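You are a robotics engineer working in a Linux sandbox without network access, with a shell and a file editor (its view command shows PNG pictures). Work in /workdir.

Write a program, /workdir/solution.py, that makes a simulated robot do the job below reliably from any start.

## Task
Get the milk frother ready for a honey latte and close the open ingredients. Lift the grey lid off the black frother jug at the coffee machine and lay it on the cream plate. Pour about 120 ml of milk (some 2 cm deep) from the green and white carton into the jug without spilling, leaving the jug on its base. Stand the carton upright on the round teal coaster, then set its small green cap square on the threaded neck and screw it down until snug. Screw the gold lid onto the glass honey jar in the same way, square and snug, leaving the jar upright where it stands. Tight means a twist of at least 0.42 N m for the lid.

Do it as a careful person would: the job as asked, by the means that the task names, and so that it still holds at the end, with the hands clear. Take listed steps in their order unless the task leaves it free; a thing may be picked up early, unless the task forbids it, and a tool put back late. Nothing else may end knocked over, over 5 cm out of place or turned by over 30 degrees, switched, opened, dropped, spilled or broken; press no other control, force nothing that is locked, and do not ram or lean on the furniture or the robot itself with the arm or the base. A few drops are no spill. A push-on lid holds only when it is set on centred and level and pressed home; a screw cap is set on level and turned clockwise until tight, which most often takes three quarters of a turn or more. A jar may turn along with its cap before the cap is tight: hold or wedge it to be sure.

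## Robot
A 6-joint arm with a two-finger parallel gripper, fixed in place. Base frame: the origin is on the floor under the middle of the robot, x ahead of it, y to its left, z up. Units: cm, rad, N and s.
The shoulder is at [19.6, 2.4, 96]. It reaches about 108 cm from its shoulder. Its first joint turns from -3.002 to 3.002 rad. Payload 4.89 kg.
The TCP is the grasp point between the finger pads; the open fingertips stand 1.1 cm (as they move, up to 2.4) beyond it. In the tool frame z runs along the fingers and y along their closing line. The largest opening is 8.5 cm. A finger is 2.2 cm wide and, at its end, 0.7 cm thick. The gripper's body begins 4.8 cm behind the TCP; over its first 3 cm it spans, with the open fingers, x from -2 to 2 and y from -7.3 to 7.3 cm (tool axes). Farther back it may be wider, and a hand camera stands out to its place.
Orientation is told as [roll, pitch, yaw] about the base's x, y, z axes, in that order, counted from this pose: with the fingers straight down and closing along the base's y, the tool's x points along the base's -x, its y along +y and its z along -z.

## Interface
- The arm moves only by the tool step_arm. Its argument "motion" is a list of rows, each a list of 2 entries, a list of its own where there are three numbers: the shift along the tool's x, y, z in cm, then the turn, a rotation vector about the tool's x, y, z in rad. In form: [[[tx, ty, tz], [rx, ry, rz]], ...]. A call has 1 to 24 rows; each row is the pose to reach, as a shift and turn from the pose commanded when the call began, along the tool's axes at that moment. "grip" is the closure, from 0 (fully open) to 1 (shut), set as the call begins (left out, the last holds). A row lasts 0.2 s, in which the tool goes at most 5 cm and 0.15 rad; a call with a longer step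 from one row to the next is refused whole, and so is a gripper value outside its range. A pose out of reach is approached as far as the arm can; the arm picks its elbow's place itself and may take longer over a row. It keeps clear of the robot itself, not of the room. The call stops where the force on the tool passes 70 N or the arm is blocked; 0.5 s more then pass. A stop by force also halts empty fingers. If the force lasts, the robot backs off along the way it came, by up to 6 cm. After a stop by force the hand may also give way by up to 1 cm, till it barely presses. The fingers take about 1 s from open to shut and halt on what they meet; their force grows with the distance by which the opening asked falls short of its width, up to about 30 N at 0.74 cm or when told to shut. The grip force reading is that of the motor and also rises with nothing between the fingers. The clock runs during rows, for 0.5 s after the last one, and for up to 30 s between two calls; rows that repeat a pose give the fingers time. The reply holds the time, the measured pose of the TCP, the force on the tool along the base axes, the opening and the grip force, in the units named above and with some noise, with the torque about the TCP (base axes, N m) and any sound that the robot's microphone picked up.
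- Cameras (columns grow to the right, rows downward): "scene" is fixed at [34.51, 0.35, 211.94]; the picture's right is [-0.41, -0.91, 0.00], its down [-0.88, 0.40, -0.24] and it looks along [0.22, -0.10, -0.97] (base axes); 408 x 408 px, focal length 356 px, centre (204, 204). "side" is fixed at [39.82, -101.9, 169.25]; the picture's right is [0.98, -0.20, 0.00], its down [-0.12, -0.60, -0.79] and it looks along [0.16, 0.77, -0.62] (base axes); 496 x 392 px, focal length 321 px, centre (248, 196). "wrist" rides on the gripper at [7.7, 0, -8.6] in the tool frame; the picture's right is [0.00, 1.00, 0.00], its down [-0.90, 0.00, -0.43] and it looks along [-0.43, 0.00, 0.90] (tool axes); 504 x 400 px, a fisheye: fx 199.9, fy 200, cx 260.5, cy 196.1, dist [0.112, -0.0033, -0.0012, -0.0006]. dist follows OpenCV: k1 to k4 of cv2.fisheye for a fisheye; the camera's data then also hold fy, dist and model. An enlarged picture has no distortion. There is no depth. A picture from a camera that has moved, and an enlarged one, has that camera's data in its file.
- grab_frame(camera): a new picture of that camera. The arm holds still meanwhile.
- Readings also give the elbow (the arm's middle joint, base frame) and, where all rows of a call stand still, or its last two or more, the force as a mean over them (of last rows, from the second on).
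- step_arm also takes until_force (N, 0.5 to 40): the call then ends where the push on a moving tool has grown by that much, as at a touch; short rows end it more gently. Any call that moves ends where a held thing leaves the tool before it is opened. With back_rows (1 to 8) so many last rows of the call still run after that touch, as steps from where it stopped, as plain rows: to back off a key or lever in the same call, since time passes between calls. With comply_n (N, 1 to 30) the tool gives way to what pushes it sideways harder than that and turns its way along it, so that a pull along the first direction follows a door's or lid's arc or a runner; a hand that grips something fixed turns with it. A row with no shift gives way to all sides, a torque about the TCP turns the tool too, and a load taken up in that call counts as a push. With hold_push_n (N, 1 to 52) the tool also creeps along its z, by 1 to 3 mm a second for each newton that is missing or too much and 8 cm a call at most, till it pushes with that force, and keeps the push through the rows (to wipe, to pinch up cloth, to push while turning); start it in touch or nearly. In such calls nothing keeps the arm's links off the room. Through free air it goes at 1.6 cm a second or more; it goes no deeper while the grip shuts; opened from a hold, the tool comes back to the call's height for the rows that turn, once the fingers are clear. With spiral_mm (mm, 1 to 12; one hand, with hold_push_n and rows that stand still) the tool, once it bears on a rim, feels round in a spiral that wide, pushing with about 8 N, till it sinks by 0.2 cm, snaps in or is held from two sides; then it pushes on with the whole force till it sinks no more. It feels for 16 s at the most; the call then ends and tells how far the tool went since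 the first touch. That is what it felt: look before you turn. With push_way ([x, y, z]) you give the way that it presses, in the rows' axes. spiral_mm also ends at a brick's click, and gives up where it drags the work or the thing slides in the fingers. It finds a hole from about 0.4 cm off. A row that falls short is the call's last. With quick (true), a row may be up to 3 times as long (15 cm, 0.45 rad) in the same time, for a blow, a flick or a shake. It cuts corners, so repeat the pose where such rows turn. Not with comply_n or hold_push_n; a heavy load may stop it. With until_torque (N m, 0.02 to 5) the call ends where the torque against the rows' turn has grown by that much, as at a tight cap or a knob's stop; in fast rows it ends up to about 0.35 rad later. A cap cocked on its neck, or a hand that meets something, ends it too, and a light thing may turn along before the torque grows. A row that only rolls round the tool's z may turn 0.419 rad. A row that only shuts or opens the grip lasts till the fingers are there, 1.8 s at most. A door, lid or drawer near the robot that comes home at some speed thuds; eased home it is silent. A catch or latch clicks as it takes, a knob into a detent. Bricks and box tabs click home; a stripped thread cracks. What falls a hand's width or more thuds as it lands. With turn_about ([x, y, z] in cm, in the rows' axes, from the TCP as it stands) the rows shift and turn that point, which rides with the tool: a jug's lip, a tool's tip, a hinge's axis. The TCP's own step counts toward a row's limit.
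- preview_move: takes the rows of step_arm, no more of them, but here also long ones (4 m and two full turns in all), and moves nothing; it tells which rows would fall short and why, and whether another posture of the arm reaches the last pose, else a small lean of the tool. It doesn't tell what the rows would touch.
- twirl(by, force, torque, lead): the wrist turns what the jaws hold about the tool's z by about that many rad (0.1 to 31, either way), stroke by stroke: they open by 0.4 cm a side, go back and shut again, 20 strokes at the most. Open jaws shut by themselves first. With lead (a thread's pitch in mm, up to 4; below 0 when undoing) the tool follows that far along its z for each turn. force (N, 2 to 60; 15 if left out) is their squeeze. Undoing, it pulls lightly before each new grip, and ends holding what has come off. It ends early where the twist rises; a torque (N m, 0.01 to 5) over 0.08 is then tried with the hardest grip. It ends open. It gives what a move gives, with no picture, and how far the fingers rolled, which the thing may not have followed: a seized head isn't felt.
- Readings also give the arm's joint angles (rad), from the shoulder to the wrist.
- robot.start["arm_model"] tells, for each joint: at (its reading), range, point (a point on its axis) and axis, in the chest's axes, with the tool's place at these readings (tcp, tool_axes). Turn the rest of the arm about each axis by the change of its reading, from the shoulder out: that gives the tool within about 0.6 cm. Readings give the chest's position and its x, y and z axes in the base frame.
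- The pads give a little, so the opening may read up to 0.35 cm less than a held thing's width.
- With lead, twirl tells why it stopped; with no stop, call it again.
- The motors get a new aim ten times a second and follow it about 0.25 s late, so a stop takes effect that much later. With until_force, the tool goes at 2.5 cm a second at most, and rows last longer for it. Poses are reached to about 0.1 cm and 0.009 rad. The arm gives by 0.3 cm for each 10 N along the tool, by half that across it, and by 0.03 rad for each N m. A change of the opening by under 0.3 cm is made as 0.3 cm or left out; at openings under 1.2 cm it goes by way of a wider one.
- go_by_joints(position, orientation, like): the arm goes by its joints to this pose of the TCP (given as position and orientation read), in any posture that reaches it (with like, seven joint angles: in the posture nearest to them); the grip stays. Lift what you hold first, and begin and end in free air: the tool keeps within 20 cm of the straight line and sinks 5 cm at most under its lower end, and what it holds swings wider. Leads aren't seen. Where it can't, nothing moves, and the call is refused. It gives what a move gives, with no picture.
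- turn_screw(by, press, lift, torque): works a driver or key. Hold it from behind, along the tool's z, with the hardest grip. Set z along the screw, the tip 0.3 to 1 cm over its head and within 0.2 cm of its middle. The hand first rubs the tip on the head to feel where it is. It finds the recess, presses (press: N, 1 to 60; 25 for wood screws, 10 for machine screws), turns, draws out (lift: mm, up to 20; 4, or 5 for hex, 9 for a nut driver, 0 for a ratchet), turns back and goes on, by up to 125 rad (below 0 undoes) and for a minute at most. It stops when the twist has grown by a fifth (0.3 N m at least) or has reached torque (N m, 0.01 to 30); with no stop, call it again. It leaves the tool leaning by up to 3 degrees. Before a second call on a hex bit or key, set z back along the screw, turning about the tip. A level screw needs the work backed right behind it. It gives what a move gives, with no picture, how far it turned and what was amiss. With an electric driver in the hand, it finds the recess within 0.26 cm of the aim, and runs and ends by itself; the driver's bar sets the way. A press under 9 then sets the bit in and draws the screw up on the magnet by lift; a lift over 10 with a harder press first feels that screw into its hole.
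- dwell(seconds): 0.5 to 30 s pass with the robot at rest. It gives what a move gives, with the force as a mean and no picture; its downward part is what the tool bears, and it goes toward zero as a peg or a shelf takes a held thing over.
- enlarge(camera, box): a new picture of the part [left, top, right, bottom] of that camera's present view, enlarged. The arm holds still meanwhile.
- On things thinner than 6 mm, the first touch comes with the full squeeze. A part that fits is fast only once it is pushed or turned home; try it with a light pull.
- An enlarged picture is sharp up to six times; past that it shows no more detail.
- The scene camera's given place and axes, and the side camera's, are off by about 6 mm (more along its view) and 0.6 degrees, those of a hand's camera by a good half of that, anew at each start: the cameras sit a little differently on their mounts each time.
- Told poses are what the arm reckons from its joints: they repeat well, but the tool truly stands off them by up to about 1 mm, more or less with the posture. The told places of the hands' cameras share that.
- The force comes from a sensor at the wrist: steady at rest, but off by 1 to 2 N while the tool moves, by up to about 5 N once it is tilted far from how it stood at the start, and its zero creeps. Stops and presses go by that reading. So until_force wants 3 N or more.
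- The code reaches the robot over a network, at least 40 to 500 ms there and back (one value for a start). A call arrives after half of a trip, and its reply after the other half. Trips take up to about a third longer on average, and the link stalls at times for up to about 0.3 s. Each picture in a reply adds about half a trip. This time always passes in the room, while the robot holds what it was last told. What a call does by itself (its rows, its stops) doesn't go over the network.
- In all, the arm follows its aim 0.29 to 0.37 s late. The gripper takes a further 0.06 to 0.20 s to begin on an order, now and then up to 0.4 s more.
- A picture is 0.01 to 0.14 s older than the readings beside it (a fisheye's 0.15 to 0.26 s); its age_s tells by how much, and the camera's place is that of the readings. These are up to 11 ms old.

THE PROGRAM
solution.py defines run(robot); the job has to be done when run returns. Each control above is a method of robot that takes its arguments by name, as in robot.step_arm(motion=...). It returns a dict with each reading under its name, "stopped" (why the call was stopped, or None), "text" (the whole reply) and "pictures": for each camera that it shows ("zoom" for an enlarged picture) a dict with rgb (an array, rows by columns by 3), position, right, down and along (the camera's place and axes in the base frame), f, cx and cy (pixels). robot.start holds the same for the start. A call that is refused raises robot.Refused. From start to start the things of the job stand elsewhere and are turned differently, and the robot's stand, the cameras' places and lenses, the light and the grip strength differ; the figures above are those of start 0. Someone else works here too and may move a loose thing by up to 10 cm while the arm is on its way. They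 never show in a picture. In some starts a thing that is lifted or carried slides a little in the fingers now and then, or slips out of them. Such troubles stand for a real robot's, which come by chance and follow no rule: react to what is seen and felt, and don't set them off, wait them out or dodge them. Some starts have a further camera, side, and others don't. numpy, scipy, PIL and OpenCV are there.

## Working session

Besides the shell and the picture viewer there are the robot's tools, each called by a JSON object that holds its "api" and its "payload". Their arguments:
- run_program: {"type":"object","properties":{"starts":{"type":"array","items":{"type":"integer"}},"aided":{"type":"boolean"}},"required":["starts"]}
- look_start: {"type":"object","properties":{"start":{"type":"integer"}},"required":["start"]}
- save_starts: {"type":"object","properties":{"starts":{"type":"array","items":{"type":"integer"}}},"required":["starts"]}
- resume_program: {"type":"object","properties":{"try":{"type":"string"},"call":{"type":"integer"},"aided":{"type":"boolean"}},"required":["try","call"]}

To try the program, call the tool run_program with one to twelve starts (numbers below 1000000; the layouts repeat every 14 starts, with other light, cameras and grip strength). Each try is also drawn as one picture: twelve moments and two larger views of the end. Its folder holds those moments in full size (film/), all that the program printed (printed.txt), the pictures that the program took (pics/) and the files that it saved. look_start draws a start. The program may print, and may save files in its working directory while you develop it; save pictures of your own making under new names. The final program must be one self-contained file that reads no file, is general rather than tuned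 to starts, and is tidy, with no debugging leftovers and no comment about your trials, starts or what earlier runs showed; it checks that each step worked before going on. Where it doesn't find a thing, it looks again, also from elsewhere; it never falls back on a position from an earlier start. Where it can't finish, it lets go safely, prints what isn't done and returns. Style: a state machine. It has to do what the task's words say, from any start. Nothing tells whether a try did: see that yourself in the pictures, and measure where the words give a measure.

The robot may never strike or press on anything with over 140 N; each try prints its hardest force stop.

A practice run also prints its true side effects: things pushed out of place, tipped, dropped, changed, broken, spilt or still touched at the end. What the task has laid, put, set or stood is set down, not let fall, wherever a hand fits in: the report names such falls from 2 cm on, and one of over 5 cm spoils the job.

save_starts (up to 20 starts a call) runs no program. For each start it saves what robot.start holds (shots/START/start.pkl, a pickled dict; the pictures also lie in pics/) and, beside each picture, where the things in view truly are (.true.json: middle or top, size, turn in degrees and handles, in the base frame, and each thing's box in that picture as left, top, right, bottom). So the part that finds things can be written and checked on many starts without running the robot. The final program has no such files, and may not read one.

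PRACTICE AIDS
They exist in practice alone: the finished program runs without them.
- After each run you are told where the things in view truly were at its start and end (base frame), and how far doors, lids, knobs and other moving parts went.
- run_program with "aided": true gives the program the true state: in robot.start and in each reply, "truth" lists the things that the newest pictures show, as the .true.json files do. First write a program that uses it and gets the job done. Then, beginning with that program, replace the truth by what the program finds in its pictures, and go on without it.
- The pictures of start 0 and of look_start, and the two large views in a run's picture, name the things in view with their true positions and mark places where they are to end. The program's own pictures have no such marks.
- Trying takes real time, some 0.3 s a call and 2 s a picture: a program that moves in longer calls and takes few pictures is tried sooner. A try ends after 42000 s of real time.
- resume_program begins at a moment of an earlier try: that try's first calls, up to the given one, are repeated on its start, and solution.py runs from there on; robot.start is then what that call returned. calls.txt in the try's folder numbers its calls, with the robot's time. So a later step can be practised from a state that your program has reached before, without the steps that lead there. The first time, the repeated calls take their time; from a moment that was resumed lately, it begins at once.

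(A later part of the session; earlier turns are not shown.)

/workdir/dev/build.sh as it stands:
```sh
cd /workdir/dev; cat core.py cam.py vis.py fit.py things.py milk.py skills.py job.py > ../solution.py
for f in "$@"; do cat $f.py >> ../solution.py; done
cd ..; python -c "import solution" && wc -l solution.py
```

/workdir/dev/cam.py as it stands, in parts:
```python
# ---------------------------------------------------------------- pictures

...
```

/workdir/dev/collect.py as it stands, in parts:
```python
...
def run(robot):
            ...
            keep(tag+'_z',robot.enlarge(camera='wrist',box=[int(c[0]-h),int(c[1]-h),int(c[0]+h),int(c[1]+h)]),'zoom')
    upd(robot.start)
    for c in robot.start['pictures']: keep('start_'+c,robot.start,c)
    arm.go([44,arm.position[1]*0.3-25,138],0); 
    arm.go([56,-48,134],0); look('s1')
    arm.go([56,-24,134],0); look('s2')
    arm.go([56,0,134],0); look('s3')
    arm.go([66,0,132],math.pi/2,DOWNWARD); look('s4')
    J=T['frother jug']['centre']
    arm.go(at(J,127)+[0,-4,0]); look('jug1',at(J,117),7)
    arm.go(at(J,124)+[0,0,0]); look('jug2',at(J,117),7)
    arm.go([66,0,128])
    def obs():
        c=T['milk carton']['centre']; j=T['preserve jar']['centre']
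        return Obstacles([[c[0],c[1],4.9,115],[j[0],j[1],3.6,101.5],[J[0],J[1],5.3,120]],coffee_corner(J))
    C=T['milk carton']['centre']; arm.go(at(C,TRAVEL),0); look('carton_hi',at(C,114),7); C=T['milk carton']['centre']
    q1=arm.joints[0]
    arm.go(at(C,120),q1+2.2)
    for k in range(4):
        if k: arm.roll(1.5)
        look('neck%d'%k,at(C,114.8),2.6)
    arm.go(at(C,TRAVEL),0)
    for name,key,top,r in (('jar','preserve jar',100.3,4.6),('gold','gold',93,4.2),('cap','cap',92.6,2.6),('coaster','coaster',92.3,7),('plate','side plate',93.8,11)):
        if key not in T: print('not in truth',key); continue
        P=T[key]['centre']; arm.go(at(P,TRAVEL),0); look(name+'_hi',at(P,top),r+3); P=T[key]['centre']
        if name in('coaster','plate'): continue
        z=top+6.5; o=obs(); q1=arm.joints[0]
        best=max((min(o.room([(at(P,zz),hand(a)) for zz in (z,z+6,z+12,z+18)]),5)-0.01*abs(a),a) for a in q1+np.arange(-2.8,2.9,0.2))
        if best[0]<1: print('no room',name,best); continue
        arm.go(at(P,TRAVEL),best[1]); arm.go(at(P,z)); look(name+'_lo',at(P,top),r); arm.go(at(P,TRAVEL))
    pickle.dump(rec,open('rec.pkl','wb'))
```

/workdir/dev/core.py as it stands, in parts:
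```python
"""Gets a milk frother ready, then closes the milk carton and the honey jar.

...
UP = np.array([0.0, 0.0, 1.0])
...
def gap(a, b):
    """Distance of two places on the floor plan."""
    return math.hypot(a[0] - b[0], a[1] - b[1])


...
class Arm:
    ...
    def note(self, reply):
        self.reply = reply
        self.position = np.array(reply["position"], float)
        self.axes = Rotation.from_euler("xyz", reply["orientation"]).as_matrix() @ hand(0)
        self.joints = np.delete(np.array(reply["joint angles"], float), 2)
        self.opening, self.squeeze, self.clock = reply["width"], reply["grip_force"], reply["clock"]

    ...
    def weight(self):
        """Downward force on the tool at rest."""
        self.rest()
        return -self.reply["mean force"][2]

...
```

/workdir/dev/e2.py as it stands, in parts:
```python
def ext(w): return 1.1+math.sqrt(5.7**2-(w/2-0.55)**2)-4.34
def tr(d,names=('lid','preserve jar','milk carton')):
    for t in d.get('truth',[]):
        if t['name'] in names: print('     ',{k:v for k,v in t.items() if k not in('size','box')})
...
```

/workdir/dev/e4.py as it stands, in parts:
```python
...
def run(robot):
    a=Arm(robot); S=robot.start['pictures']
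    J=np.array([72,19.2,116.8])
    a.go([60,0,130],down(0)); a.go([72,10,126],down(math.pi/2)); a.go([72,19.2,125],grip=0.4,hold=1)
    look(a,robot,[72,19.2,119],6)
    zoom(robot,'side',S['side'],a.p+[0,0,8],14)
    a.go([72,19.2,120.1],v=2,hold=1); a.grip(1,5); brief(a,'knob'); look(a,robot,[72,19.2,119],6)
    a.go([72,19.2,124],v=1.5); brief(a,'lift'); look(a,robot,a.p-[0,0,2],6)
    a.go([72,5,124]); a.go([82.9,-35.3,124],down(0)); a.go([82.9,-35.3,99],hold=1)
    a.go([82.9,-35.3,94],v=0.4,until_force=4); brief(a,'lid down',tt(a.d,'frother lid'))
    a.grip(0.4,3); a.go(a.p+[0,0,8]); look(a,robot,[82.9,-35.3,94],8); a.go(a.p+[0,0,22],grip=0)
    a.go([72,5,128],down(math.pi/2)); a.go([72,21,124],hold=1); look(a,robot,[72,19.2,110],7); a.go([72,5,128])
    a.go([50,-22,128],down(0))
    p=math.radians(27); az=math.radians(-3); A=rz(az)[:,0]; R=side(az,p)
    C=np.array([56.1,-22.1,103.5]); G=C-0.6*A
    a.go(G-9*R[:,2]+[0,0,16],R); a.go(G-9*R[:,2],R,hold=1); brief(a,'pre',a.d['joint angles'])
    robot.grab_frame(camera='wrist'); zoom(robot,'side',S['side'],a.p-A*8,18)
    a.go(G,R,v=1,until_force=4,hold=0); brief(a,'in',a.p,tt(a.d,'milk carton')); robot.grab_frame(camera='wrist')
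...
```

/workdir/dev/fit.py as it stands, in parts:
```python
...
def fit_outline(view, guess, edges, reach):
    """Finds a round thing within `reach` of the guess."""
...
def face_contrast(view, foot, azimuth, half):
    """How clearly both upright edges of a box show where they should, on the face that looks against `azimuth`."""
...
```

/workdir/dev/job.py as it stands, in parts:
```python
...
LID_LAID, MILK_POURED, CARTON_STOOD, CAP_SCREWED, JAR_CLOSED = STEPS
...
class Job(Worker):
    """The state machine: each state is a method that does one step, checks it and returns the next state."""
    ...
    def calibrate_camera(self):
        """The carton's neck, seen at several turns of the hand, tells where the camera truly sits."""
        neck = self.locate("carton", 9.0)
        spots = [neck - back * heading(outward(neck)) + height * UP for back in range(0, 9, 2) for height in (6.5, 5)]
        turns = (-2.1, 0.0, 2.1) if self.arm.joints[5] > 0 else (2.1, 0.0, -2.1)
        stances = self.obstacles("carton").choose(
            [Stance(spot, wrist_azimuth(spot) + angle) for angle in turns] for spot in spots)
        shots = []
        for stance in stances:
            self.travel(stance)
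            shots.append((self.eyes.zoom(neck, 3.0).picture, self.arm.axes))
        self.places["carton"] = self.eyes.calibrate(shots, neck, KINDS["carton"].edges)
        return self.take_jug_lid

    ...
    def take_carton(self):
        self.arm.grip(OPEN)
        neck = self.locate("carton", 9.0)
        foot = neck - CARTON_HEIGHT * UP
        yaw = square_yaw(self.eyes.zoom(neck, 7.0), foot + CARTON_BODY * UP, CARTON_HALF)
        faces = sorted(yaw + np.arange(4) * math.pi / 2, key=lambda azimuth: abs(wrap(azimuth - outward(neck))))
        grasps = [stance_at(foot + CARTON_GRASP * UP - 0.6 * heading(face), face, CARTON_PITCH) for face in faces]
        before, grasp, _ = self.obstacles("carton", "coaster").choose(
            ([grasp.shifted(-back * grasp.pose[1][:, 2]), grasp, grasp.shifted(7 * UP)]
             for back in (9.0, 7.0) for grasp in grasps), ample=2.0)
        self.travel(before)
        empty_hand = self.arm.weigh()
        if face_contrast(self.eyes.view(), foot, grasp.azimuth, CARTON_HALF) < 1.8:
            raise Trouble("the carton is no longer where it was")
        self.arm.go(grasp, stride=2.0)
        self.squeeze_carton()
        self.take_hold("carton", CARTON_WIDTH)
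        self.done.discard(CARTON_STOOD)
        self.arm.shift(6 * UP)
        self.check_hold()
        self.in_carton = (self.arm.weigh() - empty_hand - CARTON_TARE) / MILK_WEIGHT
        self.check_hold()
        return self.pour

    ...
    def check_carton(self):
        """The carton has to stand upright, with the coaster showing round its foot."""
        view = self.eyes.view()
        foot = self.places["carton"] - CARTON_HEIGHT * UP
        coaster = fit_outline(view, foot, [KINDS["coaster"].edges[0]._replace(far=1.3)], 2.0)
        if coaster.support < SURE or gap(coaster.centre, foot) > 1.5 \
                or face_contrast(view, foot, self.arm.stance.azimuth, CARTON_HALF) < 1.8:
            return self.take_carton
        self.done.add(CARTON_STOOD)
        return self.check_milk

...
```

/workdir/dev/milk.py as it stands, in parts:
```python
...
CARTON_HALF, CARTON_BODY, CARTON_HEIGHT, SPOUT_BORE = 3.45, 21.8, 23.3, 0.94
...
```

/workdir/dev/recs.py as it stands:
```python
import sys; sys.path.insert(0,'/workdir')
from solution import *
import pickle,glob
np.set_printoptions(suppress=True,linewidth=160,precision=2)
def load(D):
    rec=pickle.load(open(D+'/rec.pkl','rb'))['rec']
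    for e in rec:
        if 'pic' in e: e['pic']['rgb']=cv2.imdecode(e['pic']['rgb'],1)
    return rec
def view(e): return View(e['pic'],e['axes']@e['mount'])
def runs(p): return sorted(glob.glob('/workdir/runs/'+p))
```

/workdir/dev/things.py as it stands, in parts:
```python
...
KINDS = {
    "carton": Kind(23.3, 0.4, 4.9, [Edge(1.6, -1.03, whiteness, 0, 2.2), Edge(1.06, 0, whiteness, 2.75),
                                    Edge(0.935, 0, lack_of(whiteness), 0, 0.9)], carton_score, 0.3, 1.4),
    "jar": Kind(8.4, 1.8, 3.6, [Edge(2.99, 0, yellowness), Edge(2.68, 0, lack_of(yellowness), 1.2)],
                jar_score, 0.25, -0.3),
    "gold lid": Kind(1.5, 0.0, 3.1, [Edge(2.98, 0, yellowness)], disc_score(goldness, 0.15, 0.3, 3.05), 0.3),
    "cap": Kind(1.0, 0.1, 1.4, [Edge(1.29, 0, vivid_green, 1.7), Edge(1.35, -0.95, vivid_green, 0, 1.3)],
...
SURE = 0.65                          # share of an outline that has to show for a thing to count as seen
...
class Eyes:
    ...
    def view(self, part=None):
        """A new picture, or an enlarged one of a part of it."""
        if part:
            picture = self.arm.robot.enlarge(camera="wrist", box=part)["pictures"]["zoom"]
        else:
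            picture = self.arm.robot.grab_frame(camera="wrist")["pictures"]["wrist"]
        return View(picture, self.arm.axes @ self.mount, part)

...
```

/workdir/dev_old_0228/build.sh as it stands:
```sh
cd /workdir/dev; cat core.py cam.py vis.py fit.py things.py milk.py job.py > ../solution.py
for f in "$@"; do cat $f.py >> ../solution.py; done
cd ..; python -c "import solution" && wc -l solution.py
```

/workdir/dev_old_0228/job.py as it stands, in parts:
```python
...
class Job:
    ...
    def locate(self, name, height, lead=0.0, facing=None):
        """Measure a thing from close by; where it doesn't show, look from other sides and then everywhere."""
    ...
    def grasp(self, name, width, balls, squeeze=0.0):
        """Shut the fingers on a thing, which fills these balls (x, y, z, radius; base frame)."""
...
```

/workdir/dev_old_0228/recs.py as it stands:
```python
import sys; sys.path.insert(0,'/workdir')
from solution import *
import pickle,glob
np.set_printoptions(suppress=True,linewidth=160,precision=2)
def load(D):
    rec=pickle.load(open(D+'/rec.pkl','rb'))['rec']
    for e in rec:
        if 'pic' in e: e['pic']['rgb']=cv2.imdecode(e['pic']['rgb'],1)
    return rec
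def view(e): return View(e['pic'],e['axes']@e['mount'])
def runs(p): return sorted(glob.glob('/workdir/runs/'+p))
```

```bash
            force = self.arm.squeeze
            if force < 4 or abs(force - CARTON_SQUEEZE) < 4.5:
                return
            self.arm.grip(OPEN)

    def track_carton(self):
        """See from the carton's print how it has slid in the fingers; tells whether it still sits well."""
        self.check_hold()
        first, view = self.hold._replace(drop=0.0, lean=0.0), self.eyes.repeat(self.hold.view)
        across, height = np.meshgrid(np.arange(-2.9, 3.0, 0.12), np.arange(0.3, 11.0, 0.12) - CARTON_HEIGHT)
        face = first.origin + np.dstack([np.full(across.shape, -CARTON_HALF), across, height]) \
            @ turn(first.grasp.azimuth * UP).T
        pattern = markings(first.view, face)

        def likeness(hold):
            return (pattern * markings(view, hold.slid(face))).sum()

        best = first
        for drops, leans in ((np.arange(-2, 5, 0.2), np.arange(-0.2, 0.21, 0.04)),
                             (np.arange(-0.3, 0.31, 0.1), np.arange(-0.04, 0.041, 0.01))):
            best = max([best._replace(drop=best.drop + drop, lean=best.lean + lean)
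                        for drop in drops for lean in leans], key=likeness)
        if likeness(best) < 0.45:
            return False
        self.hold = best
        return best.drop < 3.2 and abs(best.lean) < 0.15

    def pouring_pose(self, tilt):
        """Tool pose with the carton tipped toward the jug's middle, its lip low but its shoulder off the rim."""
        upright = hand(0, self.pitch)
        lip = self.hold.in_hand(self.hold.origin) + upright.T @ [0, SPOUT_BORE, 0]
        axes = turn([-tilt, 0, 0]) @ upright
        steep, early = max(tilt, 0.9), max(0.0, 1 - tilt / 0.9)
        height = 0.9 + (CARTON_HALF - SPOUT_BORE + 3.7 * max(math.cos(steep), 0)) / math.sin(steep)
        return self.places["jug"] + [0, -0.8 - 10 * early, height + 5 * early] - axes @ lip, axes

    def tip(self, start, end, swing):
        count = math.ceil(abs(end - start) / swing)
        return [self.pouring_pose(tilt) for tilt in np.linspace(start, end, count + 1)[1:]]

    def meter(self, wanted):
        """Follow the falling weight while the milk runs; gives the rows that are left till the carton is to go back."""
        begun, excess = self.arm.clock - HEAD, wanted + SPARE
        times, weights = [], []
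        while True:
            left = begun + time_to_pour(excess, wanted) - TAIL - self.arm.clock
            if left < 1.2:
                return max(0, round(left / 0.2))
            weights.append(self.arm.weight())
            times.append(self.arm.clock - begun - 0.6)
            excess = likely_excess(wanted + SPARE, times, weights)

    # ------------------------------------------------------------ handling the screw tops

    def take_top(self, top):
        self.arm.grip(top.width + 2.4)
        place = self.locate(top.name, 20.0)
        grasps = (stance_at(place + top.grasp * UP, azimuth) for azimuth in self.facings())
        under = [top.vessel] if place[2] > COUNTER + 5 else []
        above, grasp = self.obstacles(top.name, *under).choose([grasp.shifted(5 * UP), grasp] for grasp in grasps)
        self.travel(above)
        self.descend(grasp._replace(position=self.confirm(top.name) + top.grasp * UP))
        self.arm.grip(0.0)
        self.take_hold(top.name, top.width)
        self.arm.shift(5 * UP)
        self.check_hold()

    def track_top(self):
        """See how far the top has slid along the fingers."""
        self.check_hold()
        first, now = (fit_height(view, self.hold.origin, KINDS[self.held].edges)
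                      for view in (self.hold.view, self.eyes.repeat(self.hold.view)))
        self.hold = self.hold._replace(drop=first - now)

    def screw_top(self, top):
        """Set the top on, turn it snug and let go. Tells False if it has jammed and won't come off again."""
        rim = self.find_mouth(top)
        middle = wrist_azimuth(rim)
        strokes = [(middle + 2.85, 5.75)] + [(middle + first, 2.6) for first in np.arange(2.85, -0.3, -0.5)]
        above, start, end = self.obstacles(top.vessel).choose(
            [start.shifted(height * UP), start, start._replace(azimuth=start.azimuth - sweep)]
            for azimuth, sweep in strokes for start in [self.hold.stance_for(rim, azimuth)] for height in (2.5, 1.5))
        self.travel(above)
        self.set_on(top, rim, start.azimuth)
        if abs(self.hold.drop) > 0.25:
            self.regrip(top, start.azimuth)
        push = min(top.push, 0.63 * self.strength)
        snug = self.turn_down(top, push, start.azimuth, end.azimuth)
        if not snug and self.turn_back(push, start.azimuth):
            raise Trouble(f"the {top.name} didn't go on square")
        self.arm.relax()
        self.release(1.5)
        self.back_off()
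        return snug

    def find_mouth(self, top):
        """The top's place on the vessel's rim, from two opposite sides so that the camera's errors cancel."""
        height, lead = top.mouth + top.grasp + 3.5, top.width + 0.5
        first = self.locate(top.vessel, height, lead, outward(self.places[top.vessel]) - 1.75)
        self.hover(first, height, lead, self.arm.stance.azimuth + math.pi)
        second = self.confirm(top.vessel)
        if gap(first, second) > 0.6:
            raise Trouble(f"the {top.vessel} is no longer where it was")
        self.places[top.vessel] = (first + second) / 2
        return self.places[top.vessel] + top.mouth * UP

    def set_on(self, top, rim, azimuth):
        """Lower the top over the neck. Where it lands on the rim, the torque tells which way to shift it."""
        self.track_top()
        aim = rim
        for _ in range(4):
            self.arm.go(self.hold.stance_for(aim + 0.8 * UP, azimuth), stride=1.0)
            if not self.arm.feel(-2.7 * UP, 4.0, 0.15):
                raise Trouble(f"the {top.name} met nothing")
            before = np.r_[self.arm.reply["wrist_force"], self.arm.reply["torque"]]
            self.arm.rest(4, hold_push_n=10)
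            force, torque = np.split(np.r_[self.arm.reply["wrist_force"], self.arm.reply["torque"]] - before, 2)
            self.track_top()
            if rim[2] - self.held_place()[2] > 0.5 * top.entry:
                return
            side = np.cross(UP, 100 * torque + (top.grasp + KINDS[top.name].depth) * np.cross(UP, force))
            aim = at(self.held_place() + 0.14 * side / (np.linalg.norm(side) + 1e-6), rim[2])
        raise Trouble(f"the {top.name} doesn't go over the neck")

    def regrip(self, top, azimuth):
        """Let go of the top where it sits on the neck, and take it anew."""
        self.arm.relax()
        self.release(1.5)
        self.arm.go(Stance(self.places[top.name] + top.grasp * UP, azimuth), stride=1.0)
        self.arm.grip(0.0)
        self.take_hold(top.name, top.width)

    def turn_down(self, top, push, start, end):
        """Turn the top, in strokes from one azimuth to another; tells whether it ran down its thread and got snug."""
        self.arm.rest(4, hold_push_n=push)
        height, turned = self.held_place()[2], 0.0
        for _ in range(6):
            if self.arm.stance.azimuth - end < 0.6:
                self.regrip(top, start)
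            before, twist = self.arm.stance.azimuth, self.arm.reply["torque"][2]
            stopped = self.arm.twist(min(24, int((before - end - 0.3) / 0.1)), 0.1, hold_push_n=push,
                                     until_torque=max(0.08, top.snug + 0.02 - twist))
            self.check_hold()
            snug = (stopped or self.arm.reply["torque"][2] > 0.8 * top.snug) and self.tighten(push, top.snug, 3)
            turned += before - self.arm.stance.azimuth
            if snug:
                self.track_top()
                return turned > 3.0 and height - self.held_place()[2] > 0.1
        return False

    def tighten(self, push, firm, steps):
        """Turn on in small steps under a push; tells whether two in a row took a firm twist."""
        self.arm.rest(math.ceil(3 + push / 6), hold_push_n=push)
        twists = [0.0]
        for _ in range(steps):
            self.arm.twist(4, 0.025, hold_push_n=push)
            twists.append(self.arm.reply["torque"][2])
            if len(twists) > 2 and np.mean(twists[-2:]) >= firm:
                return True
        return False

    def turn_back(self, push, start):
        """Undo a top that went on badly and lift it a little; tells whether it came free."""
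        for _ in range(3):
            count = min(24, int((start - self.arm.stance.azimuth) / 0.1))
            if count > 0:
                self.arm.twist(count, -0.1, hold_push_n=push)
        self.arm.relax()
        if not self.arm.feel(2.0 * UP, 3.0):
            return True
        self.arm.feel(-2.5 * UP, 4.0)
        return False


def run(robot):
    Job(robot).run()
EOF
python - <<'EOF'
def sub(f,a,b):
    s=open('/workdir/dev/'+f).read(); assert a in s,(f,a); open('/workdir/dev/'+f,'w').write(s.replace(a,b,1))
sub('core.py','''def stance_at(''','''def outward(place):
    """The azimuth from the robot to a place."""
    return math.atan2(place[1], place[0] - SHOULDER[0])


def wrist_azimuth(place):
    """The azimuth of a hand that points down over a place, with the last joint at zero."""
    return outward(place) - math.asin(13.4 / max(gap(place, SHOULDER), 17.0))


def stance_at(''')
sub('core.py','inward = -heading(math.atan2(base.position[1], base.position[0] - SHOULDER[0]))','inward = -heading(outward(base.position))')
sub('skills.py','''def outward(place):
    """The azimuth from the robot to a place."""
    return math.atan2(place[1], place[0] - SHOULDER[0])


''','')
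sub('build.sh','milk.py job.py','milk.py skills.py job.py')
EOF
sh dev/build.sh; awk 'length>120' solution.py; python -m pyflakes solution.py 2>&1 | head
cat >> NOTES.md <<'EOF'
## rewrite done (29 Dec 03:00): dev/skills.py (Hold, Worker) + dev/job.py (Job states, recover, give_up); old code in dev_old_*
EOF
```

```text
1468 solution.py
python3.13: No module named pyflakes
```

```bash
cd /workdir && cat > dev/debug.py <<'EOF'


# ======== dev only
import pickle, traceback, inspect, time
def snapshot(job):
    snap=copy.deepcopy({a:b for a,b in job.__dict__.items() if a not in('arm','eyes','hold') and not callable(b)}); snap['mount']=job.eyes.mount.copy()
    h=job.hold; snap['held']=job.held
    snap['hold']=h and dict(name=h.name,opening=h.opening,grasp=tuple(h.grasp),origin=h.origin.copy(),drop=h.drop,lean=h.lean,n=h.view.picture.get('n'),shift=h.view.shift,part=h.view.part)
    return snap
class Spy:
    def __init__(s, robot):
        s._r=robot; s.start=robot.start; s.Refused=robot.Refused; s.truth={}; s.rec=[]; s.state='-'; s.n=0; s.job=None; s._t(robot.start)
    def _t(s,d):
        for t in d.get('truth',[]):
            n=t['name']
            if n=='lid': n='gold' if max(t['size'])>4 else 'cap'
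            s.truth[n]=t
    def __getattr__(s,name):
        f=getattr(s._r,name)
        def call(**k):
            snap=snapshot(s.job)
            d=f(**k); s.n+=1; s._t(d)
            fr=inspect.currentframe().f_back; by=[]
            while fr and len(by)<6: by.append(fr.f_code.co_name); fr=fr.f_back
            by=by[:1]+[b for b in by[1:] if b not in('zoom','follow','rest')]+['-']*3
            if by[1]=='twist' and by[2] in('grip','weight'): del by[1]
            e=dict(n=s.n,snap=snap,state=s.state,call=name,by=by,args=k,reply={a:b for a,b in d.items() if a not in('truth','pictures')},truth={n:s.truth[n] for n in TN.values() if n in s.truth})
            if name in('grab_frame','enlarge'):
                pic=list(d['pictures'].values())[0]; pic['n']=s.n
                p=dict(pic); p['rgb']=cv2.imencode('.png',p['rgb'])[1]; e['pic']=p; a=s.job.arm; e['tcp']=a.position; e['axes']=a.axes; e['mount']=s.job.eyes.mount.copy(); e['places']={a:b.copy() for a,b in s.job.places.items()}
            s.rec.append(e); return d
        return call
TN={'carton':'milk carton','jar':'preserve jar','gold lid':'gold','cap':'cap','plate':'side plate','coaster':'coaster','jug lid':'frother lid','jug':'frother jug'}
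LOG=[]
def log(*a): LOG.append(' '.join(str(x) for x in a))
def spy_on(job,spy):
    import functools
    def wrapst(n):
        f=getattr(job,n)
        @functools.wraps(f)
        def g():
            spy.state=n; t=time.process_time()
            try: return f()
            except Exception as e:
                log('  !!',n,repr(e),'@',[(x.name,x.lineno) for x in traceback.extract_tb(e.__traceback__)][1:4]); raise
            finally:
                err=' '.join('%s %.2f'%(k,gap(p,spy.truth[TN[k]]['centre'])) for k,p in job.places.items() if TN[k] in spy.truth and k!=job.held and gap(p,spy.truth[TN[k]]['centre'])>0.5)
                log(n,'call',spy.n,'t %.0f'%job.arm.clock,'cpu %.1f'%(time.process_time()-t),err)
        setattr(job,n,g)
    for n in STATES: wrapst(n)
STATES='find_things calibrate_camera take_jug_lid lay_jug_lid check_jug_lid take_carton pour stand_carton check_carton check_milk take_cap screw_cap take_gold_lid screw_gold_lid tighten_gold_lid recover give_up withdraw'.split()
def run(robot):
    spy=Spy(robot); job=Job(spy); spy.job=job; spy_on(job,spy)
    try: job.run()
    except Exception as e: log(traceback.format_exc()); print('CRASH',repr(e))
    save(job,spy)
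def save(job,spy):
    print('S %.0f carton %.0f t %.0f'%(job.strength or 0,job.in_carton or 0,job.arm.clock))
    open('log.txt','w').write('\n'.join(LOG)+'\n'); pickle.dump(dict(rec=spy.rec),open('rec.pkl','wb'))
EOF
cat > dev/nopour.py <<'EOF'
Job.meter=lambda self,wanted: 0
def tilt_for(volume): return 0.95-volume*1e-4
def milk_in_jug(view,rim): return 120.0
EOF
cat > dev/t18.py <<'EOF'
from recs import *
for D in runs('01[35]*'):
    rec=load(D)
    es=[e for e in rec if e['call']=='grab_frame' and e['by'][1]=='stand_carton']
    if not es: continue
    e=es[-1]; v=view(e); A=e['axes']; az=math.atan2(-A[0,1],A[1,1]); foot=e['places']['carton']-CARTON_HEIGHT*UP
    f=fit_outline(v,foot,[KINDS['coaster'].edges[0]._replace(far=1.3)],2.0)
    print(D[-7:],'sup %.2f gap %.2f g %.3f'%(f.support,gap(f.centre,foot),f.growth),'face %.2f'%face_contrast(v,foot,az,CARTON_HALF),'true',round(gap(e['truth']['milk carton']['centre'],e['truth']['coaster']['centre']),2))
EOF
cd dev && python t18.py
```

```text
_start0 sup 1.00 gap 0.51 g -0.020 face 3.97 true 0.22
start11 sup 1.00 gap 0.59 g -0.031 face 4.82 true 0.2
_start3 sup 1.00 gap 0.36 g -0.033 face 1.91 true 0.14
start28 sup 1.00 gap 0.61 g -0.008 face 6.55 true 0.36
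start29 sup 1.00 gap 0.45 g -0.009 face 7.84 true 0.22
start30 sup 1.00 gap 0.53 g -0.014 face 2.83 true 0.14
start31 sup 1.00 gap 0.44 g -0.033 face 5.49 true 0.14
start32 sup 1.00 gap 0.45 g -0.016 face 6.11 true 0.22
start33 sup 1.00 gap 0.59 g -0.019 face 5.83 true 0.22
start35 sup 1.00 gap 0.48 g -0.010 face 7.89 true 0.32
start37 sup 1.00 gap 0.55 g -0.017 face 4.89 true 0.51
```

```bash
cd /workdir && cat > dev/ed.py <<'EOF'
def sub(f,a,b):
    p='/workdir/dev/'+f; s=open(p).read(); assert s.count(a)==1,(f,s.count(a),a); open(p,'w').write(s.replace(a,b))
EOF
cd dev && python - <<'EOF'
from ed import sub
s=open('job.py').read()
a=s.index('        """The carton has to stand upright, with'); b=s.index('        self.done.add(CARTON_STOOD)')
sub('job.py',s[a:b],'''        """The coaster has to show round the carton's foot, and the neck straight above."""
        foot = self.places["carton"] - CARTON_HEIGHT * UP
        coaster = fit_outline(self.eyes.view(), foot, [KINDS["coaster"].edges[0]._replace(far=1.3)], 2.0)
        if coaster.support < SURE or gap(self.locate("carton", 9.0), coaster.centre) > 1.8:
            return self.take_carton
''')
sub('job.py','''        neck = self.locate("carton", 9.0)
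        foot = neck''','''        expected = self.places["carton"]
        neck = self.locate("carton", 9.0)
        stayed = self.failed == self.take_carton and gap(expected, neck) < 0.5
        foot = neck''')
sub('job.py','if face_contrast(self.eyes.view(), foot, grasp.azimuth, CARTON_HALF) < 1.8:','if face_contrast(self.eyes.view(), foot, grasp.azimuth, CARTON_HALF) < 1.8 and not stayed:')
EOF
cd .. && sh dev/build.sh debug nopour
```

```text
1530 solution.py
```

{"api": "run_program", "payload": {"starts": [38,39,40,41], "aided": true}}

```text
start 38: the program ran to its end; ended at 413 s after 245 calls; force stops 0; side effects: none; picture: runs/019_start38/film.png
truly, at the start (base frame, cm): frother lid middle [67.0, 19.2, 118.0], turned 0.0 degrees; side plate middle [69.3, -34.2, 92.6], turned 16.0 degrees; milk carton middle [38.5, -21.4, 103.1], turned 18.0 degrees; frother jug middle [67.0, 19.2, 110.5], turned 0.0 degrees; coaster middle [37.5, -58.7, 91.9], turned -6.0 degrees; preserve jar middle [79.0, -16.4, 96.4], turned 94.0 degrees
truly, at the end (base frame, cm): frother lid middle [69.3, -34.1, 93.8], turned -12.0 degrees; side plate middle [69.3, -34.2, 92.6], turned 16.0 degrees; milk carton middle [37.0, -57.6, 103.9], turned 29.0 degrees; frother jug middle [67.0, 19.2, 110.5], turned 0.0 degrees; coaster middle [37.5, -58.7, 91.9], turned -6.0 degrees; preserve jar middle [79.0, -16.4, 96.4], turned 94.0 degrees; lid middle [43.0, 0.0, 92.2], turned 0.0 degrees; lid middle [44.9, -30.1, 92.0], turned 0.0 degrees
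truly, parts that move: coffee machine lid turns from 0 (shut) to 80 (open) degrees: -0 at the start, -0 to -0 on the way, -0 at the end; brew button slides from 0 (shut) to 2 (open) mm: -0 at the start, -0 to -0 on the way, -0 at the end; cup size dial turns from -50 (shut) to 50 (open) degrees: -0 at the start, -0 to -0 on the way, -0 at the end; pod drawer slides from 0 (shut) to 240 (open) mm: 0.1 at the start, 0.1 to 0.1 on the way, 0.1 at the end; wash program dial turns from -90 (shut) to 45 (open) degrees: -90 at the start, -90 to -90 on the way, -90 at the end; frother button slides from 0 (shut) to 2 (open) mm: -0 at the start, -0 to -0 on the way, -0 at the end
screw_cap: the cap doesn't go over the neck
screw_cap: the cap doesn't go over the neck
screw_cap: the cap doesn't go over the neck
screw_cap: the cap doesn't go over the neck
screw_cap: the cap doesn't go over the neck
Not done: screw the cap onto the carton; screw the gold lid tight onto the jar
S 44 carton 695 t 413

start 39: the program ran to its end; ended at 340 s after 174 calls; force stops 0; side effects: none; picture: runs/019_start39/film.png
truly, at the start (base frame, cm): frother lid middle [72.0, 24.2, 118.0], turned 0.0 degrees; side plate middle [84.9, -35.7, 92.6], turned -30.0 degrees; milk carton middle [77.6, -16.6, 103.1], turned -127.0 degrees; frother jug middle [72.0, 24.2, 110.5], turned 0.0 degrees; coaster middle [52.4, -44.1, 91.9], turned 154.0 degrees; preserve jar middle [61.7, 1.9, 96.4], turned 35.0 degrees
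truly, at the end (base frame, cm): frother lid middle [84.8, -35.8, 93.8], turned -53.0 degrees; side plate middle [84.9, -35.7, 92.6], turned -30.0 degrees; milk carton middle [52.0, -44.1, 103.9], turned 136.0 degrees; frother jug middle [72.0, 24.2, 110.5], turned 0.0 degrees; coaster middle [52.4, -44.1, 91.9], turned 153.0 degrees; preserve jar middle [62.1, 1.5, 96.4], turned 3.0 degrees; lid middle [52.0, -44.1, 115.4], turned 153.0 degrees; lid middle [62.1, 1.5, 100.9], turned 16.0 degrees
truly, parts that move: frother button slides from 0 (shut) to 2 (open) mm: -0 at the start, -0 to -0 on the way, -0 at the end; coffee machine lid turns from 0 (shut) to 80 (open) degrees: -0 at the start, -0 to -0 on the way, -0 at the end; cup size dial turns from -50 (shut) to 50 (open) degrees: -0 at the start, -0 to -0 on the way, -0 at the end; wash program dial turns from -90 (shut) to 45 (open) degrees: -90 at the start, -90 to -90 on the way, -90 at the end; dishwasher cancel button slides from 0 (shut) to 2 (open) mm: -0 at the start, -0 to -0 on the way, -0 at the end; coffee corner top drawer slides from 0 (shut) to 420 (open) mm: 0 at the start, 0 to 0 on the way, 0 at the end; pod drawer slides from 0 (shut) to 240 (open) mm: 0.1 at the start, 0.1 to 0.1 on the way, 0.1 at the end
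Done, with 120 ml in the jug.
S 43 carton 827 t 340

start 40: the program ran to its end; ended at 222 s after 132 calls; force stops 0; side effects: none; picture: runs/019_start40/film.png
truly, at the start (base frame, cm): frother lid middle [67.0, 19.2, 118.0], turned 0.0 degrees; side plate middle [69.1, -47.2, 92.6], turned 14.0 degrees; milk carton middle [56.2, 3.9, 103.1], turned -34.0 degrees; frother jug middle [67.0, 19.2, 110.5], turned 0.0 degrees; coaster middle [37.0, -48.4, 91.9], turned -122.0 degrees; preserve jar middle [76.6, -9.7, 96.4], turned -156.0 degrees; flower pitcher middle [47.9, 35.2, 164.8], turned -25.0 degrees; coffee machine lid middle [68.1, 32.8, 128.4], turned to -0.0 degrees (shut 0.0, open 80.0)
truly, at the end (base frame, cm): frother lid middle [69.0, -47.2, 93.8], turned -66.0 degrees; side plate middle [69.1, -47.2, 92.6], turned 14.0 degrees; milk carton middle [36.0, -47.6, 103.9], turned -158.0 degrees; frother jug middle [67.0, 19.2, 110.5], turned 0.0 degrees; coaster middle [37.0, -48.4, 91.9], turned -122.0 degrees; preserve jar middle [76.6, -9.7, 96.4], turned -156.0 degrees; lid middle [36.0, -47.6, 115.4], turned 19.0 degrees; lid middle [43.0, 0.0, 92.2], turned 0.0 degrees
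truly, parts that move: coffee machine lid turns from 0 (shut) to 80 (open) degrees: -0 at the start, -0 to -0 on the way, -0 at the end; brew button slides from 0 (shut) to 2 (open) mm: -0 at the start, -0 to -0 on the way, -0 at the end; cup size dial turns from -50 (shut) to 50 (open) degrees: -0 at the start, -0 to -0 on the way, -0 at the end; pod drawer slides from 0 (shut) to 240 (open) mm: 0.1 at the start, 0.1 to 0.1 on the way, 0.1 at the end; frother button slides from 0 (shut) to 2 (open) mm: -0 at the start, -0 to -0 on the way, -0 at the end; coffee corner top drawer slides from 0 (shut) to 420 (open) mm: 0 at the start, 0 to 0 on the way, 0 at the end
Not done: screw the cap onto the carton; screw the gold lid tight onto the jar
S 26 carton 677 t 222

start 41: the program ran to its end; ended at 160 s after 97 calls; force stops 0; side effects: none; picture: runs/019_start41/film.png
truly, at the start (base frame, cm): frother lid middle [72.0, 19.2, 118.0], turned 0.0 degrees; side plate middle [77.9, -44.8, 92.6], turned 44.0 degrees; milk carton middle [39.3, -31.3, 103.1], turned 3.0 degrees; frother jug middle [72.0, 19.2, 110.5], turned 0.0 degrees; coaster middle [43.8, -59.2, 91.9], turned -53.0 degrees; preserve jar middle [59.6, -7.8, 96.4], turned -144.0 degrees; flower pitcher middle [52.9, 35.2, 164.8], turned -25.0 degrees; coffee machine lid middle [73.1, 32.8, 128.4], turned to -0.0 degrees (shut 0.0, open 80.0)
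truly, at the end (base frame, cm): frother lid middle [77.8, -45.0, 93.8], turned -144.0 degrees; side plate middle [77.9, -44.8, 92.6], turned 45.0 degrees; milk carton middle [39.2, -31.4, 103.1], turned -22.0 degrees; frother jug middle [72.0, 19.2, 110.5], turned 0.0 degrees; coaster middle [43.8, -59.2, 91.9], turned -53.0 degrees; preserve jar middle [59.6, -7.8, 96.4], turned -144.0 degrees; lid middle [48.0, 0.0, 92.2], turned 0.0 degrees; lid middle [50.0, -30.0, 92.0], turned 0.0 degrees
truly, parts that move: coffee machine lid turns from 0 (shut) to 80 (open) degrees: -0 at the start, -0 to -0 on the way, -0 at the end; brew button slides from 0 (shut) to 2 (open) mm: -0 at the start, -0 to -0 on the way, -0 at the end; cup size dial turns from -50 (shut) to 50 (open) degrees: -0 at the start, -0 to -0 on the way, -0 at the end; pod drawer slides from 0 (shut) to 240 (open) mm: 0.1 at the start, 0.1 to 0.1 on the way, 0.1 at the end; wash program dial turns from -90 (shut) to 45 (open) degrees: -90 at the start, -90 to -90 on the way, -90 at the end
pour: there is no free way for the arm
pour: there is no free way for the arm
pour: there is no free way for the arm
stand_carton: there is no free way for the arm
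stand_carton: there is no free way for the arm
stand_carton: there is no free way for the arm
stand_carton: there is no free way for the arm
stand_carton: there is no free way for the arm
Not done: pour 120 ml of milk into the jug; stand the carton on the coaster; screw the cap onto the carton; screw the gold lid tight onto the jar
S 37 carton 618 t 160
```

```bash
cd /workdir && cat > dev/dump.py <<'EOF'
import pickle,sys,numpy as np,glob,re
# dump.py dirglob (state | from to) [truthkey]
key=sys.argv[-1] if len(sys.argv)>3 and not sys.argv[-1].isdigit() else None
J=lambda v,n=2:' '.join(('%.'+str(n)+'f')%x for x in v)
for D in sorted(glob.glob('/workdir/runs/'+sys.argv[1])):
    print(D.split('/')[-1])
    for e in pickle.load(open(D+'/rec.pkl','rb'))['rec']:
        if (sys.argv[2].isdigit() and int(sys.argv[2])<=e['n']<=int(sys.argv[3])) or e['state'] in sys.argv[2].split(','):
            r=e['reply']
            if 'pic' in e: print(e['n'],'pic',e['by'][1]); continue
            a={k:(round(float(v),2)) for k,v in e['args'].items() if k!='motion'}
            t=e['truth'].get(key) if key else None; h=e['snap'].get('hold')
            st=re.sub(r'stopped in row (\d+): (the )?(\w+ \w+).*',r'STOP\1 \3',r['stopped'] or '')[:40]
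            print(e['n'],e['by'][1],len(e['args'].get('motion',[])),*['%s=%s'%(k.split('_')[-1] if k[0]=='u' else k[:4],v) for k,v in a.items()],'t%.1f'%r['clock'],'|',J(r['position']),'q%.2f'%r['joint angles'][6],'F',J(r.get('mean force',r['wrist_force']),1),'T%.2f'%r['torque'][2],'w%.2f g%.0f'%(r['width'],r['grip_force']),'d%.2f'%h['drop'] if h else '',st,r.get('sound',''),'| %s y%d t%d'%(J(t['centre'],1),t['yaw'],t['tilt']) if t else '')
EOF
cat runs/019_start38/log.txt | head -16; python dev/dump.py 019_start38 88 125 cap;  cat runs/019_start40/log.txt | tail -6; python dev/dump.py 019_start40 screw_cap cap
```

```text
find_things call 8 t 12 cpu 0.8 carton 0.74 gold lid 0.58 cap 0.56 jug lid 0.53 jug 0.53
calibrate_camera call 17 t 28 cpu 0.3 gold lid 0.58 cap 0.56 jug lid 0.53 jug 0.53
take_jug_lid call 27 t 48 cpu 0.1 gold lid 0.58 cap 0.56
lay_jug_lid call 36 t 66 cpu 0.2 gold lid 0.58 cap 0.56
check_jug_lid call 38 t 66 cpu 0.1 gold lid 0.58 cap 0.56
take_carton call 68 t 110 cpu 0.2 gold lid 0.58 cap 0.56
pour call 75 t 121 cpu 0.7 gold lid 0.58 cap 0.56
stand_carton call 85 t 139 cpu 0.6 gold lid 0.58 cap 0.56
check_carton call 89 t 143 cpu 0.1 gold lid 0.58 cap 0.56
check_milk call 94 t 150 cpu 0.1 gold lid 0.58 cap 0.56
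take_cap call 104 t 166 cpu 0.2 gold lid 0.58
  !! screw_cap Trouble("the cap doesn't go over the neck") @ [('screw_cap', 1226), ('screw_top', 1376), ('set_on', 1415)]
screw_cap call 129 t 209 cpu 0.8 gold lid 0.58
recover call 131 t 213 cpu 0.0 gold lid 0.58
  !! screw_cap Trouble("the cap doesn't go over the neck") @ [('screw_cap', 1226), ('screw_top', 1376), ('set_on', 1415)]
screw_cap call 156 t 255 cpu 0.7 gold lid 0.58
019_start38
88 pic spot
89 pic measure
90 go 20 t148.1 | 63.21 9.67 123.74 q-1.01 F 0.1 -0.2 0.4 T0.01 w8.46 g0    | 45.0 -30.0 92.0 y0 t0
91 go 4 t149.6 | 66.75 18.21 123.80 q-1.12 F -0.2 -0.4 -0.2 T0.01 w8.46 g0    | 45.0 -30.0 92.0 y0 t0
92 pic spot
93 pic measure
94 pic check_milk
95 grip 2 grip=0.4 t151.6 | 66.74 18.23 123.81 q-1.12 F -0.2 -0.1 0.1 T0.01 w5.07 g0    | 45.0 -30.0 92.0 y0 t0
96 go 19 t156.1 | 44.85 -29.45 112.49 q-2.12 F 0.5 0.2 0.2 T0.01 w5.07 g0    | 45.0 -30.0 92.0 y0 t0
97 pic spot
98 pic measure
99 go 7 t158.6 | 44.87 -30.08 99.03 q-2.13 F 0.5 0.1 0.1 T0.01 w5.07 g0    | 45.0 -30.0 92.0 y0 t0
100 pic measure
101 feel 12 force=6.0 t161.9 | 44.94 -29.92 94.07 q-2.13 F -0.2 0.0 0.5 T0.02 w5.07 g0    | 45.0 -30.0 92.0 y0 t0
102 grip 2 grip=1.0 t163.6 | 44.94 -29.92 94.09 q-2.13 F -0.1 -0.2 0.5 T0.02 w2.73 g44    | 45.0 -30.0 92.1 y0 t0
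103 pic take_hold
104 shift 7 t165.9 | 44.92 -29.90 99.09 q-2.13 F 0.2 -0.5 -0.5 T0.00 w2.73 g44 d0.00   | 45.0 -30.0 97.1 y0 t0
105 go 22 t171.1 | 38.60 -35.28 116.09 q0.24 F 0.5 0.4 -0.5 T0.00 w2.73 g44 d0.00   | 38.7 -35.2 114.1 y-146 t0
106 go 22 t176.3 | 34.48 -59.62 121.60 q1.50 F -0.1 0.2 -0.2 T0.03 w2.73 g43 d0.00   | 34.7 -59.6 119.5 y129 t0
107 pic spot
108 pic measure
109 go 22 t181.7 | 39.24 -58.15 121.63 q-0.93 F 0.1 0.0 0.3 T0.01 w2.73 g44 d0.00   | 39.3 -58.1 119.5 y-87 t0
110 go 7 t183.8 | 40.50 -57.74 121.67 q-1.55 F -0.1 0.1 -0.4 T0.02 w2.73 g44 d0.00   | 40.5 -57.8 119.6 y-51 t0
111 pic measure
112 go 14 t187.5 | 37.45 -58.58 120.74 q-2.85 F 0.1 -0.1 -0.2 T0.01 w2.73 g44 d0.00   | 37.6 -58.7 118.6 y21 t0
113 pic repeat
114 go 5 t189.5 | 37.54 -58.63 118.92 q-2.85 F -0.5 -0.5 -0.1 T0.01 w2.73 g44 d0.00   | 37.7 -58.8 116.9 y21 t0
115 feel 19 force=4.0 t192.2 | 37.56 -58.62 117.78 q-2.85 F 0.1 0.4 0.5 T0.01 w2.73 g44 d0.00 STOP10 force on  | 37.7 -58.7 115.7 y21 t0
116 twist 4 hold=10.0 t193.7 | 37.51 -58.57 117.77 q-2.85 F -0.1 0.4 8.8 T0.01 w2.73 g44 d0.00   | 37.6 -58.7 115.7 y21 t0
117 pic repeat
118 go 4 t195.4 | 37.31 -58.53 118.32 q-2.85 F 0.6 0.0 -0.3 T0.00 w2.73 g44 d-0.60   | 37.5 -58.7 116.3 y21 t0
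119 feel 19 force=4.0 t197.2 | 37.36 -58.56 117.77 q-2.85 F 0.0 0.7 0.0 T0.02 w2.73 g44 d-0.60 STOP6 force on  | 37.5 -58.7 115.7 y21 t0
120 twist 4 hold=10.0 t198.7 | 37.34 -58.52 117.76 q-2.85 F 0.2 0.2 8.8 T0.02 w2.73 g44 d-0.60   | 37.5 -58.7 115.7 y21 t0
121 pic repeat
122 go 4 t200.4 | 37.36 -58.46 118.36 q-2.85 F -0.8 -0.1 -0.1 T0.01 w2.73 g44 d-0.60   | 37.5 -58.6 116.3 y21 t0
123 feel 19 force=4.0 t202.5 | 37.37 -58.45 117.79 q-2.85 F 0.1 0.2 0.3 T0.02 w2.73 g44 d-0.60 STOP7 force on  | 37.5 -58.6 115.7 y21 t0
124 twist 4 hold=10.0 t204.0 | 37.35 -58.41 117.78 q-2.85 F 0.3 -0.2 8.9 T0.02 w2.73 g44 d-0.60   | 37.5 -58.6 115.7 y21 t0
125 pic repeat
check_carton call 89 t 135 cpu 0.1 gold lid 0.72
check_milk call 93 t 140 cpu 0.1 gold lid 0.72
take_cap call 103 t 156 cpu 0.2 gold lid 0.72
screw_cap call 131 t 218 cpu 0.7 carton 0.55 gold lid 0.72
give_up call 131 t 218 cpu 0.0 carton 0.55 gold lid 0.72
withdraw call 132 t 222 cpu 0.0 carton 0.55 gold lid 0.72
019_start40
104 go 22 t161.1 | 37.96 -32.12 112.66 q0.28 F 0.4 0.5 -0.2 T-0.02 w2.74 g26 d0.00   | 37.9 -32.1 110.7 y-148 t1
105 go 19 t165.5 | 33.52 -48.78 121.65 q1.45 F 0.0 0.8 0.2 T0.00 w2.74 g26 d0.00   | 33.5 -48.8 119.6 y133 t0
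106 pic spot
107 pic measure
108 go 22 t170.8 | 38.26 -46.81 121.60 q-0.95 F -0.6 0.7 0.1 T0.00 w2.74 g27 d0.00   | 38.1 -46.8 119.6 y-84 t0
109 go 7 t172.9 | 39.45 -46.39 121.72 q-1.57 F -0.6 0.8 -0.1 T-0.03 w2.74 g26 d0.00   | 39.3 -46.4 119.7 y-47 t0
110 pic measure
111 go 13 t176.3 | 36.49 -47.55 120.64 q-2.85 F 0.6 0.6 -0.1 T-0.01 w2.74 g27 d0.00   | 36.4 -47.6 118.6 y23 t0
112 pic repeat
113 go 5 t178.1 | 36.59 -47.50 119.00 q-2.85 F -0.3 0.5 0.8 T0.00 w2.74 g27 d0.00   | 36.5 -47.5 117.0 y23 t0
114 feel 19 force=4.0 t180.8 | 36.55 -47.56 117.71 q-2.85 F 0.6 0.8 0.6 T-0.02 w2.74 g27 d0.00 STOP11 force on  | 36.5 -47.6 115.7 y23 t0
115 twist 4 hold=10.0 t182.2 | 36.60 -47.52 117.70 q-2.85 F 1.5 1.0 8.9 T-0.02 w2.74 g27 d0.00   | 36.5 -47.6 115.7 y23 t0
116 pic repeat
117 twist 4 hold=16.7 t183.9 | 36.59 -47.51 117.70 q-2.85 F 2.0 1.5 15.8 T-0.02 w2.74 g28 d0.16   | 36.5 -47.6 115.7 y23 t0
118 twist 24 hold=16.7 torque=0.16 t189.3 | 36.53 -47.61 117.57 q-0.46 F 0.9 -0.9 15.8 T-0.01 w2.74 g27 d0.16   | 36.5 -47.6 115.6 y-115 t0
119 twist 24 hold=16.7 torque=0.15 t194.4 | 36.43 -47.59 117.44 q1.65 F 0.8 0.8 1.4 T-0.09 w2.74 g27 d0.16 STOP23 torque grew  | 36.4 -47.6 115.4 y124 t0
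120 twist 6 hold=16.7 t196.3 | 36.43 -47.58 117.44 q1.65 F 0.7 0.7 15.5 T-0.02 w2.74 g27 d0.16   | 36.4 -47.6 115.4 y124 t0
121 twist 4 hold=16.7 t197.8 | 36.42 -47.58 117.43 q1.74 F 0.0 0.6 15.7 T0.23 w2.74 g27 d0.16   | 36.4 -47.6 115.4 y119 t0
122 twist 4 hold=16.7 t199.2 | 36.40 -47.58 117.43 q1.84 F -1.6 2.5 15.8 T0.22 w2.74 g27 d0.16   | 36.4 -47.6 115.4 y113 t0
123 pic repeat
124 twist 24 hold=16.7 t204.8 | 36.46 -47.60 117.42 q-0.55 F -0.1 1.1 16.3 T-0.21 w2.74 g27 d-0.12   | 36.4 -47.6 115.4 y-111 t0
125 twist 23 hold=16.7 t210.1 | 36.45 -47.66 117.38 q-2.85 F -0.7 -1.0 16.8 T-0.20 w2.74 g27 d-0.12   | 36.4 -47.7 115.4 y19 t0
126 relax 2 t211.3 | 36.47 -47.66 117.39 q-2.86 F 1.0 -0.4 -0.2 T-0.04 w2.74 g27 d-0.12   | 36.4 -47.7 115.4 y19 t1
127 feel 8 force=3.0 t212.4 | 36.44 -47.63 117.43 q-2.85 F -1.2 0.9 0.0 T-0.01 w2.74 g27 d-0.12 STOP2 force on  | 36.4 -47.7 115.5 y19 t1
128 feel 10 force=4.0 t213.4 | 36.39 -47.60 117.46 q-2.85 F -1.0 1.0 -0.2 T-0.02 w2.74 g27 d-0.12 STOP2 force on  | 36.3 -47.6 115.4 y19 t1
129 relax 2 t214.5 | 36.39 -47.60 117.46 q-2.85 F -0.8 0.9 -0.2 T-0.02 w2.74 g27 d-0.12   | 36.3 -47.6 115.4 y19 t1
130 grip 2 grip=0.5 t215.9 | 36.39 -47.60 117.46 q-2.85 F -0.2 0.6 -0.2 T-0.01 w4.21 g0    | 36.0 -47.6 115.4 y19 t0
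131 shift 9 t218.4 | 36.40 -47.56 125.39 q-2.85 F -0.1 0.2 0.0 T-0.03 w4.21 g0    | 36.0 -47.6 115.4 y19 t0
```

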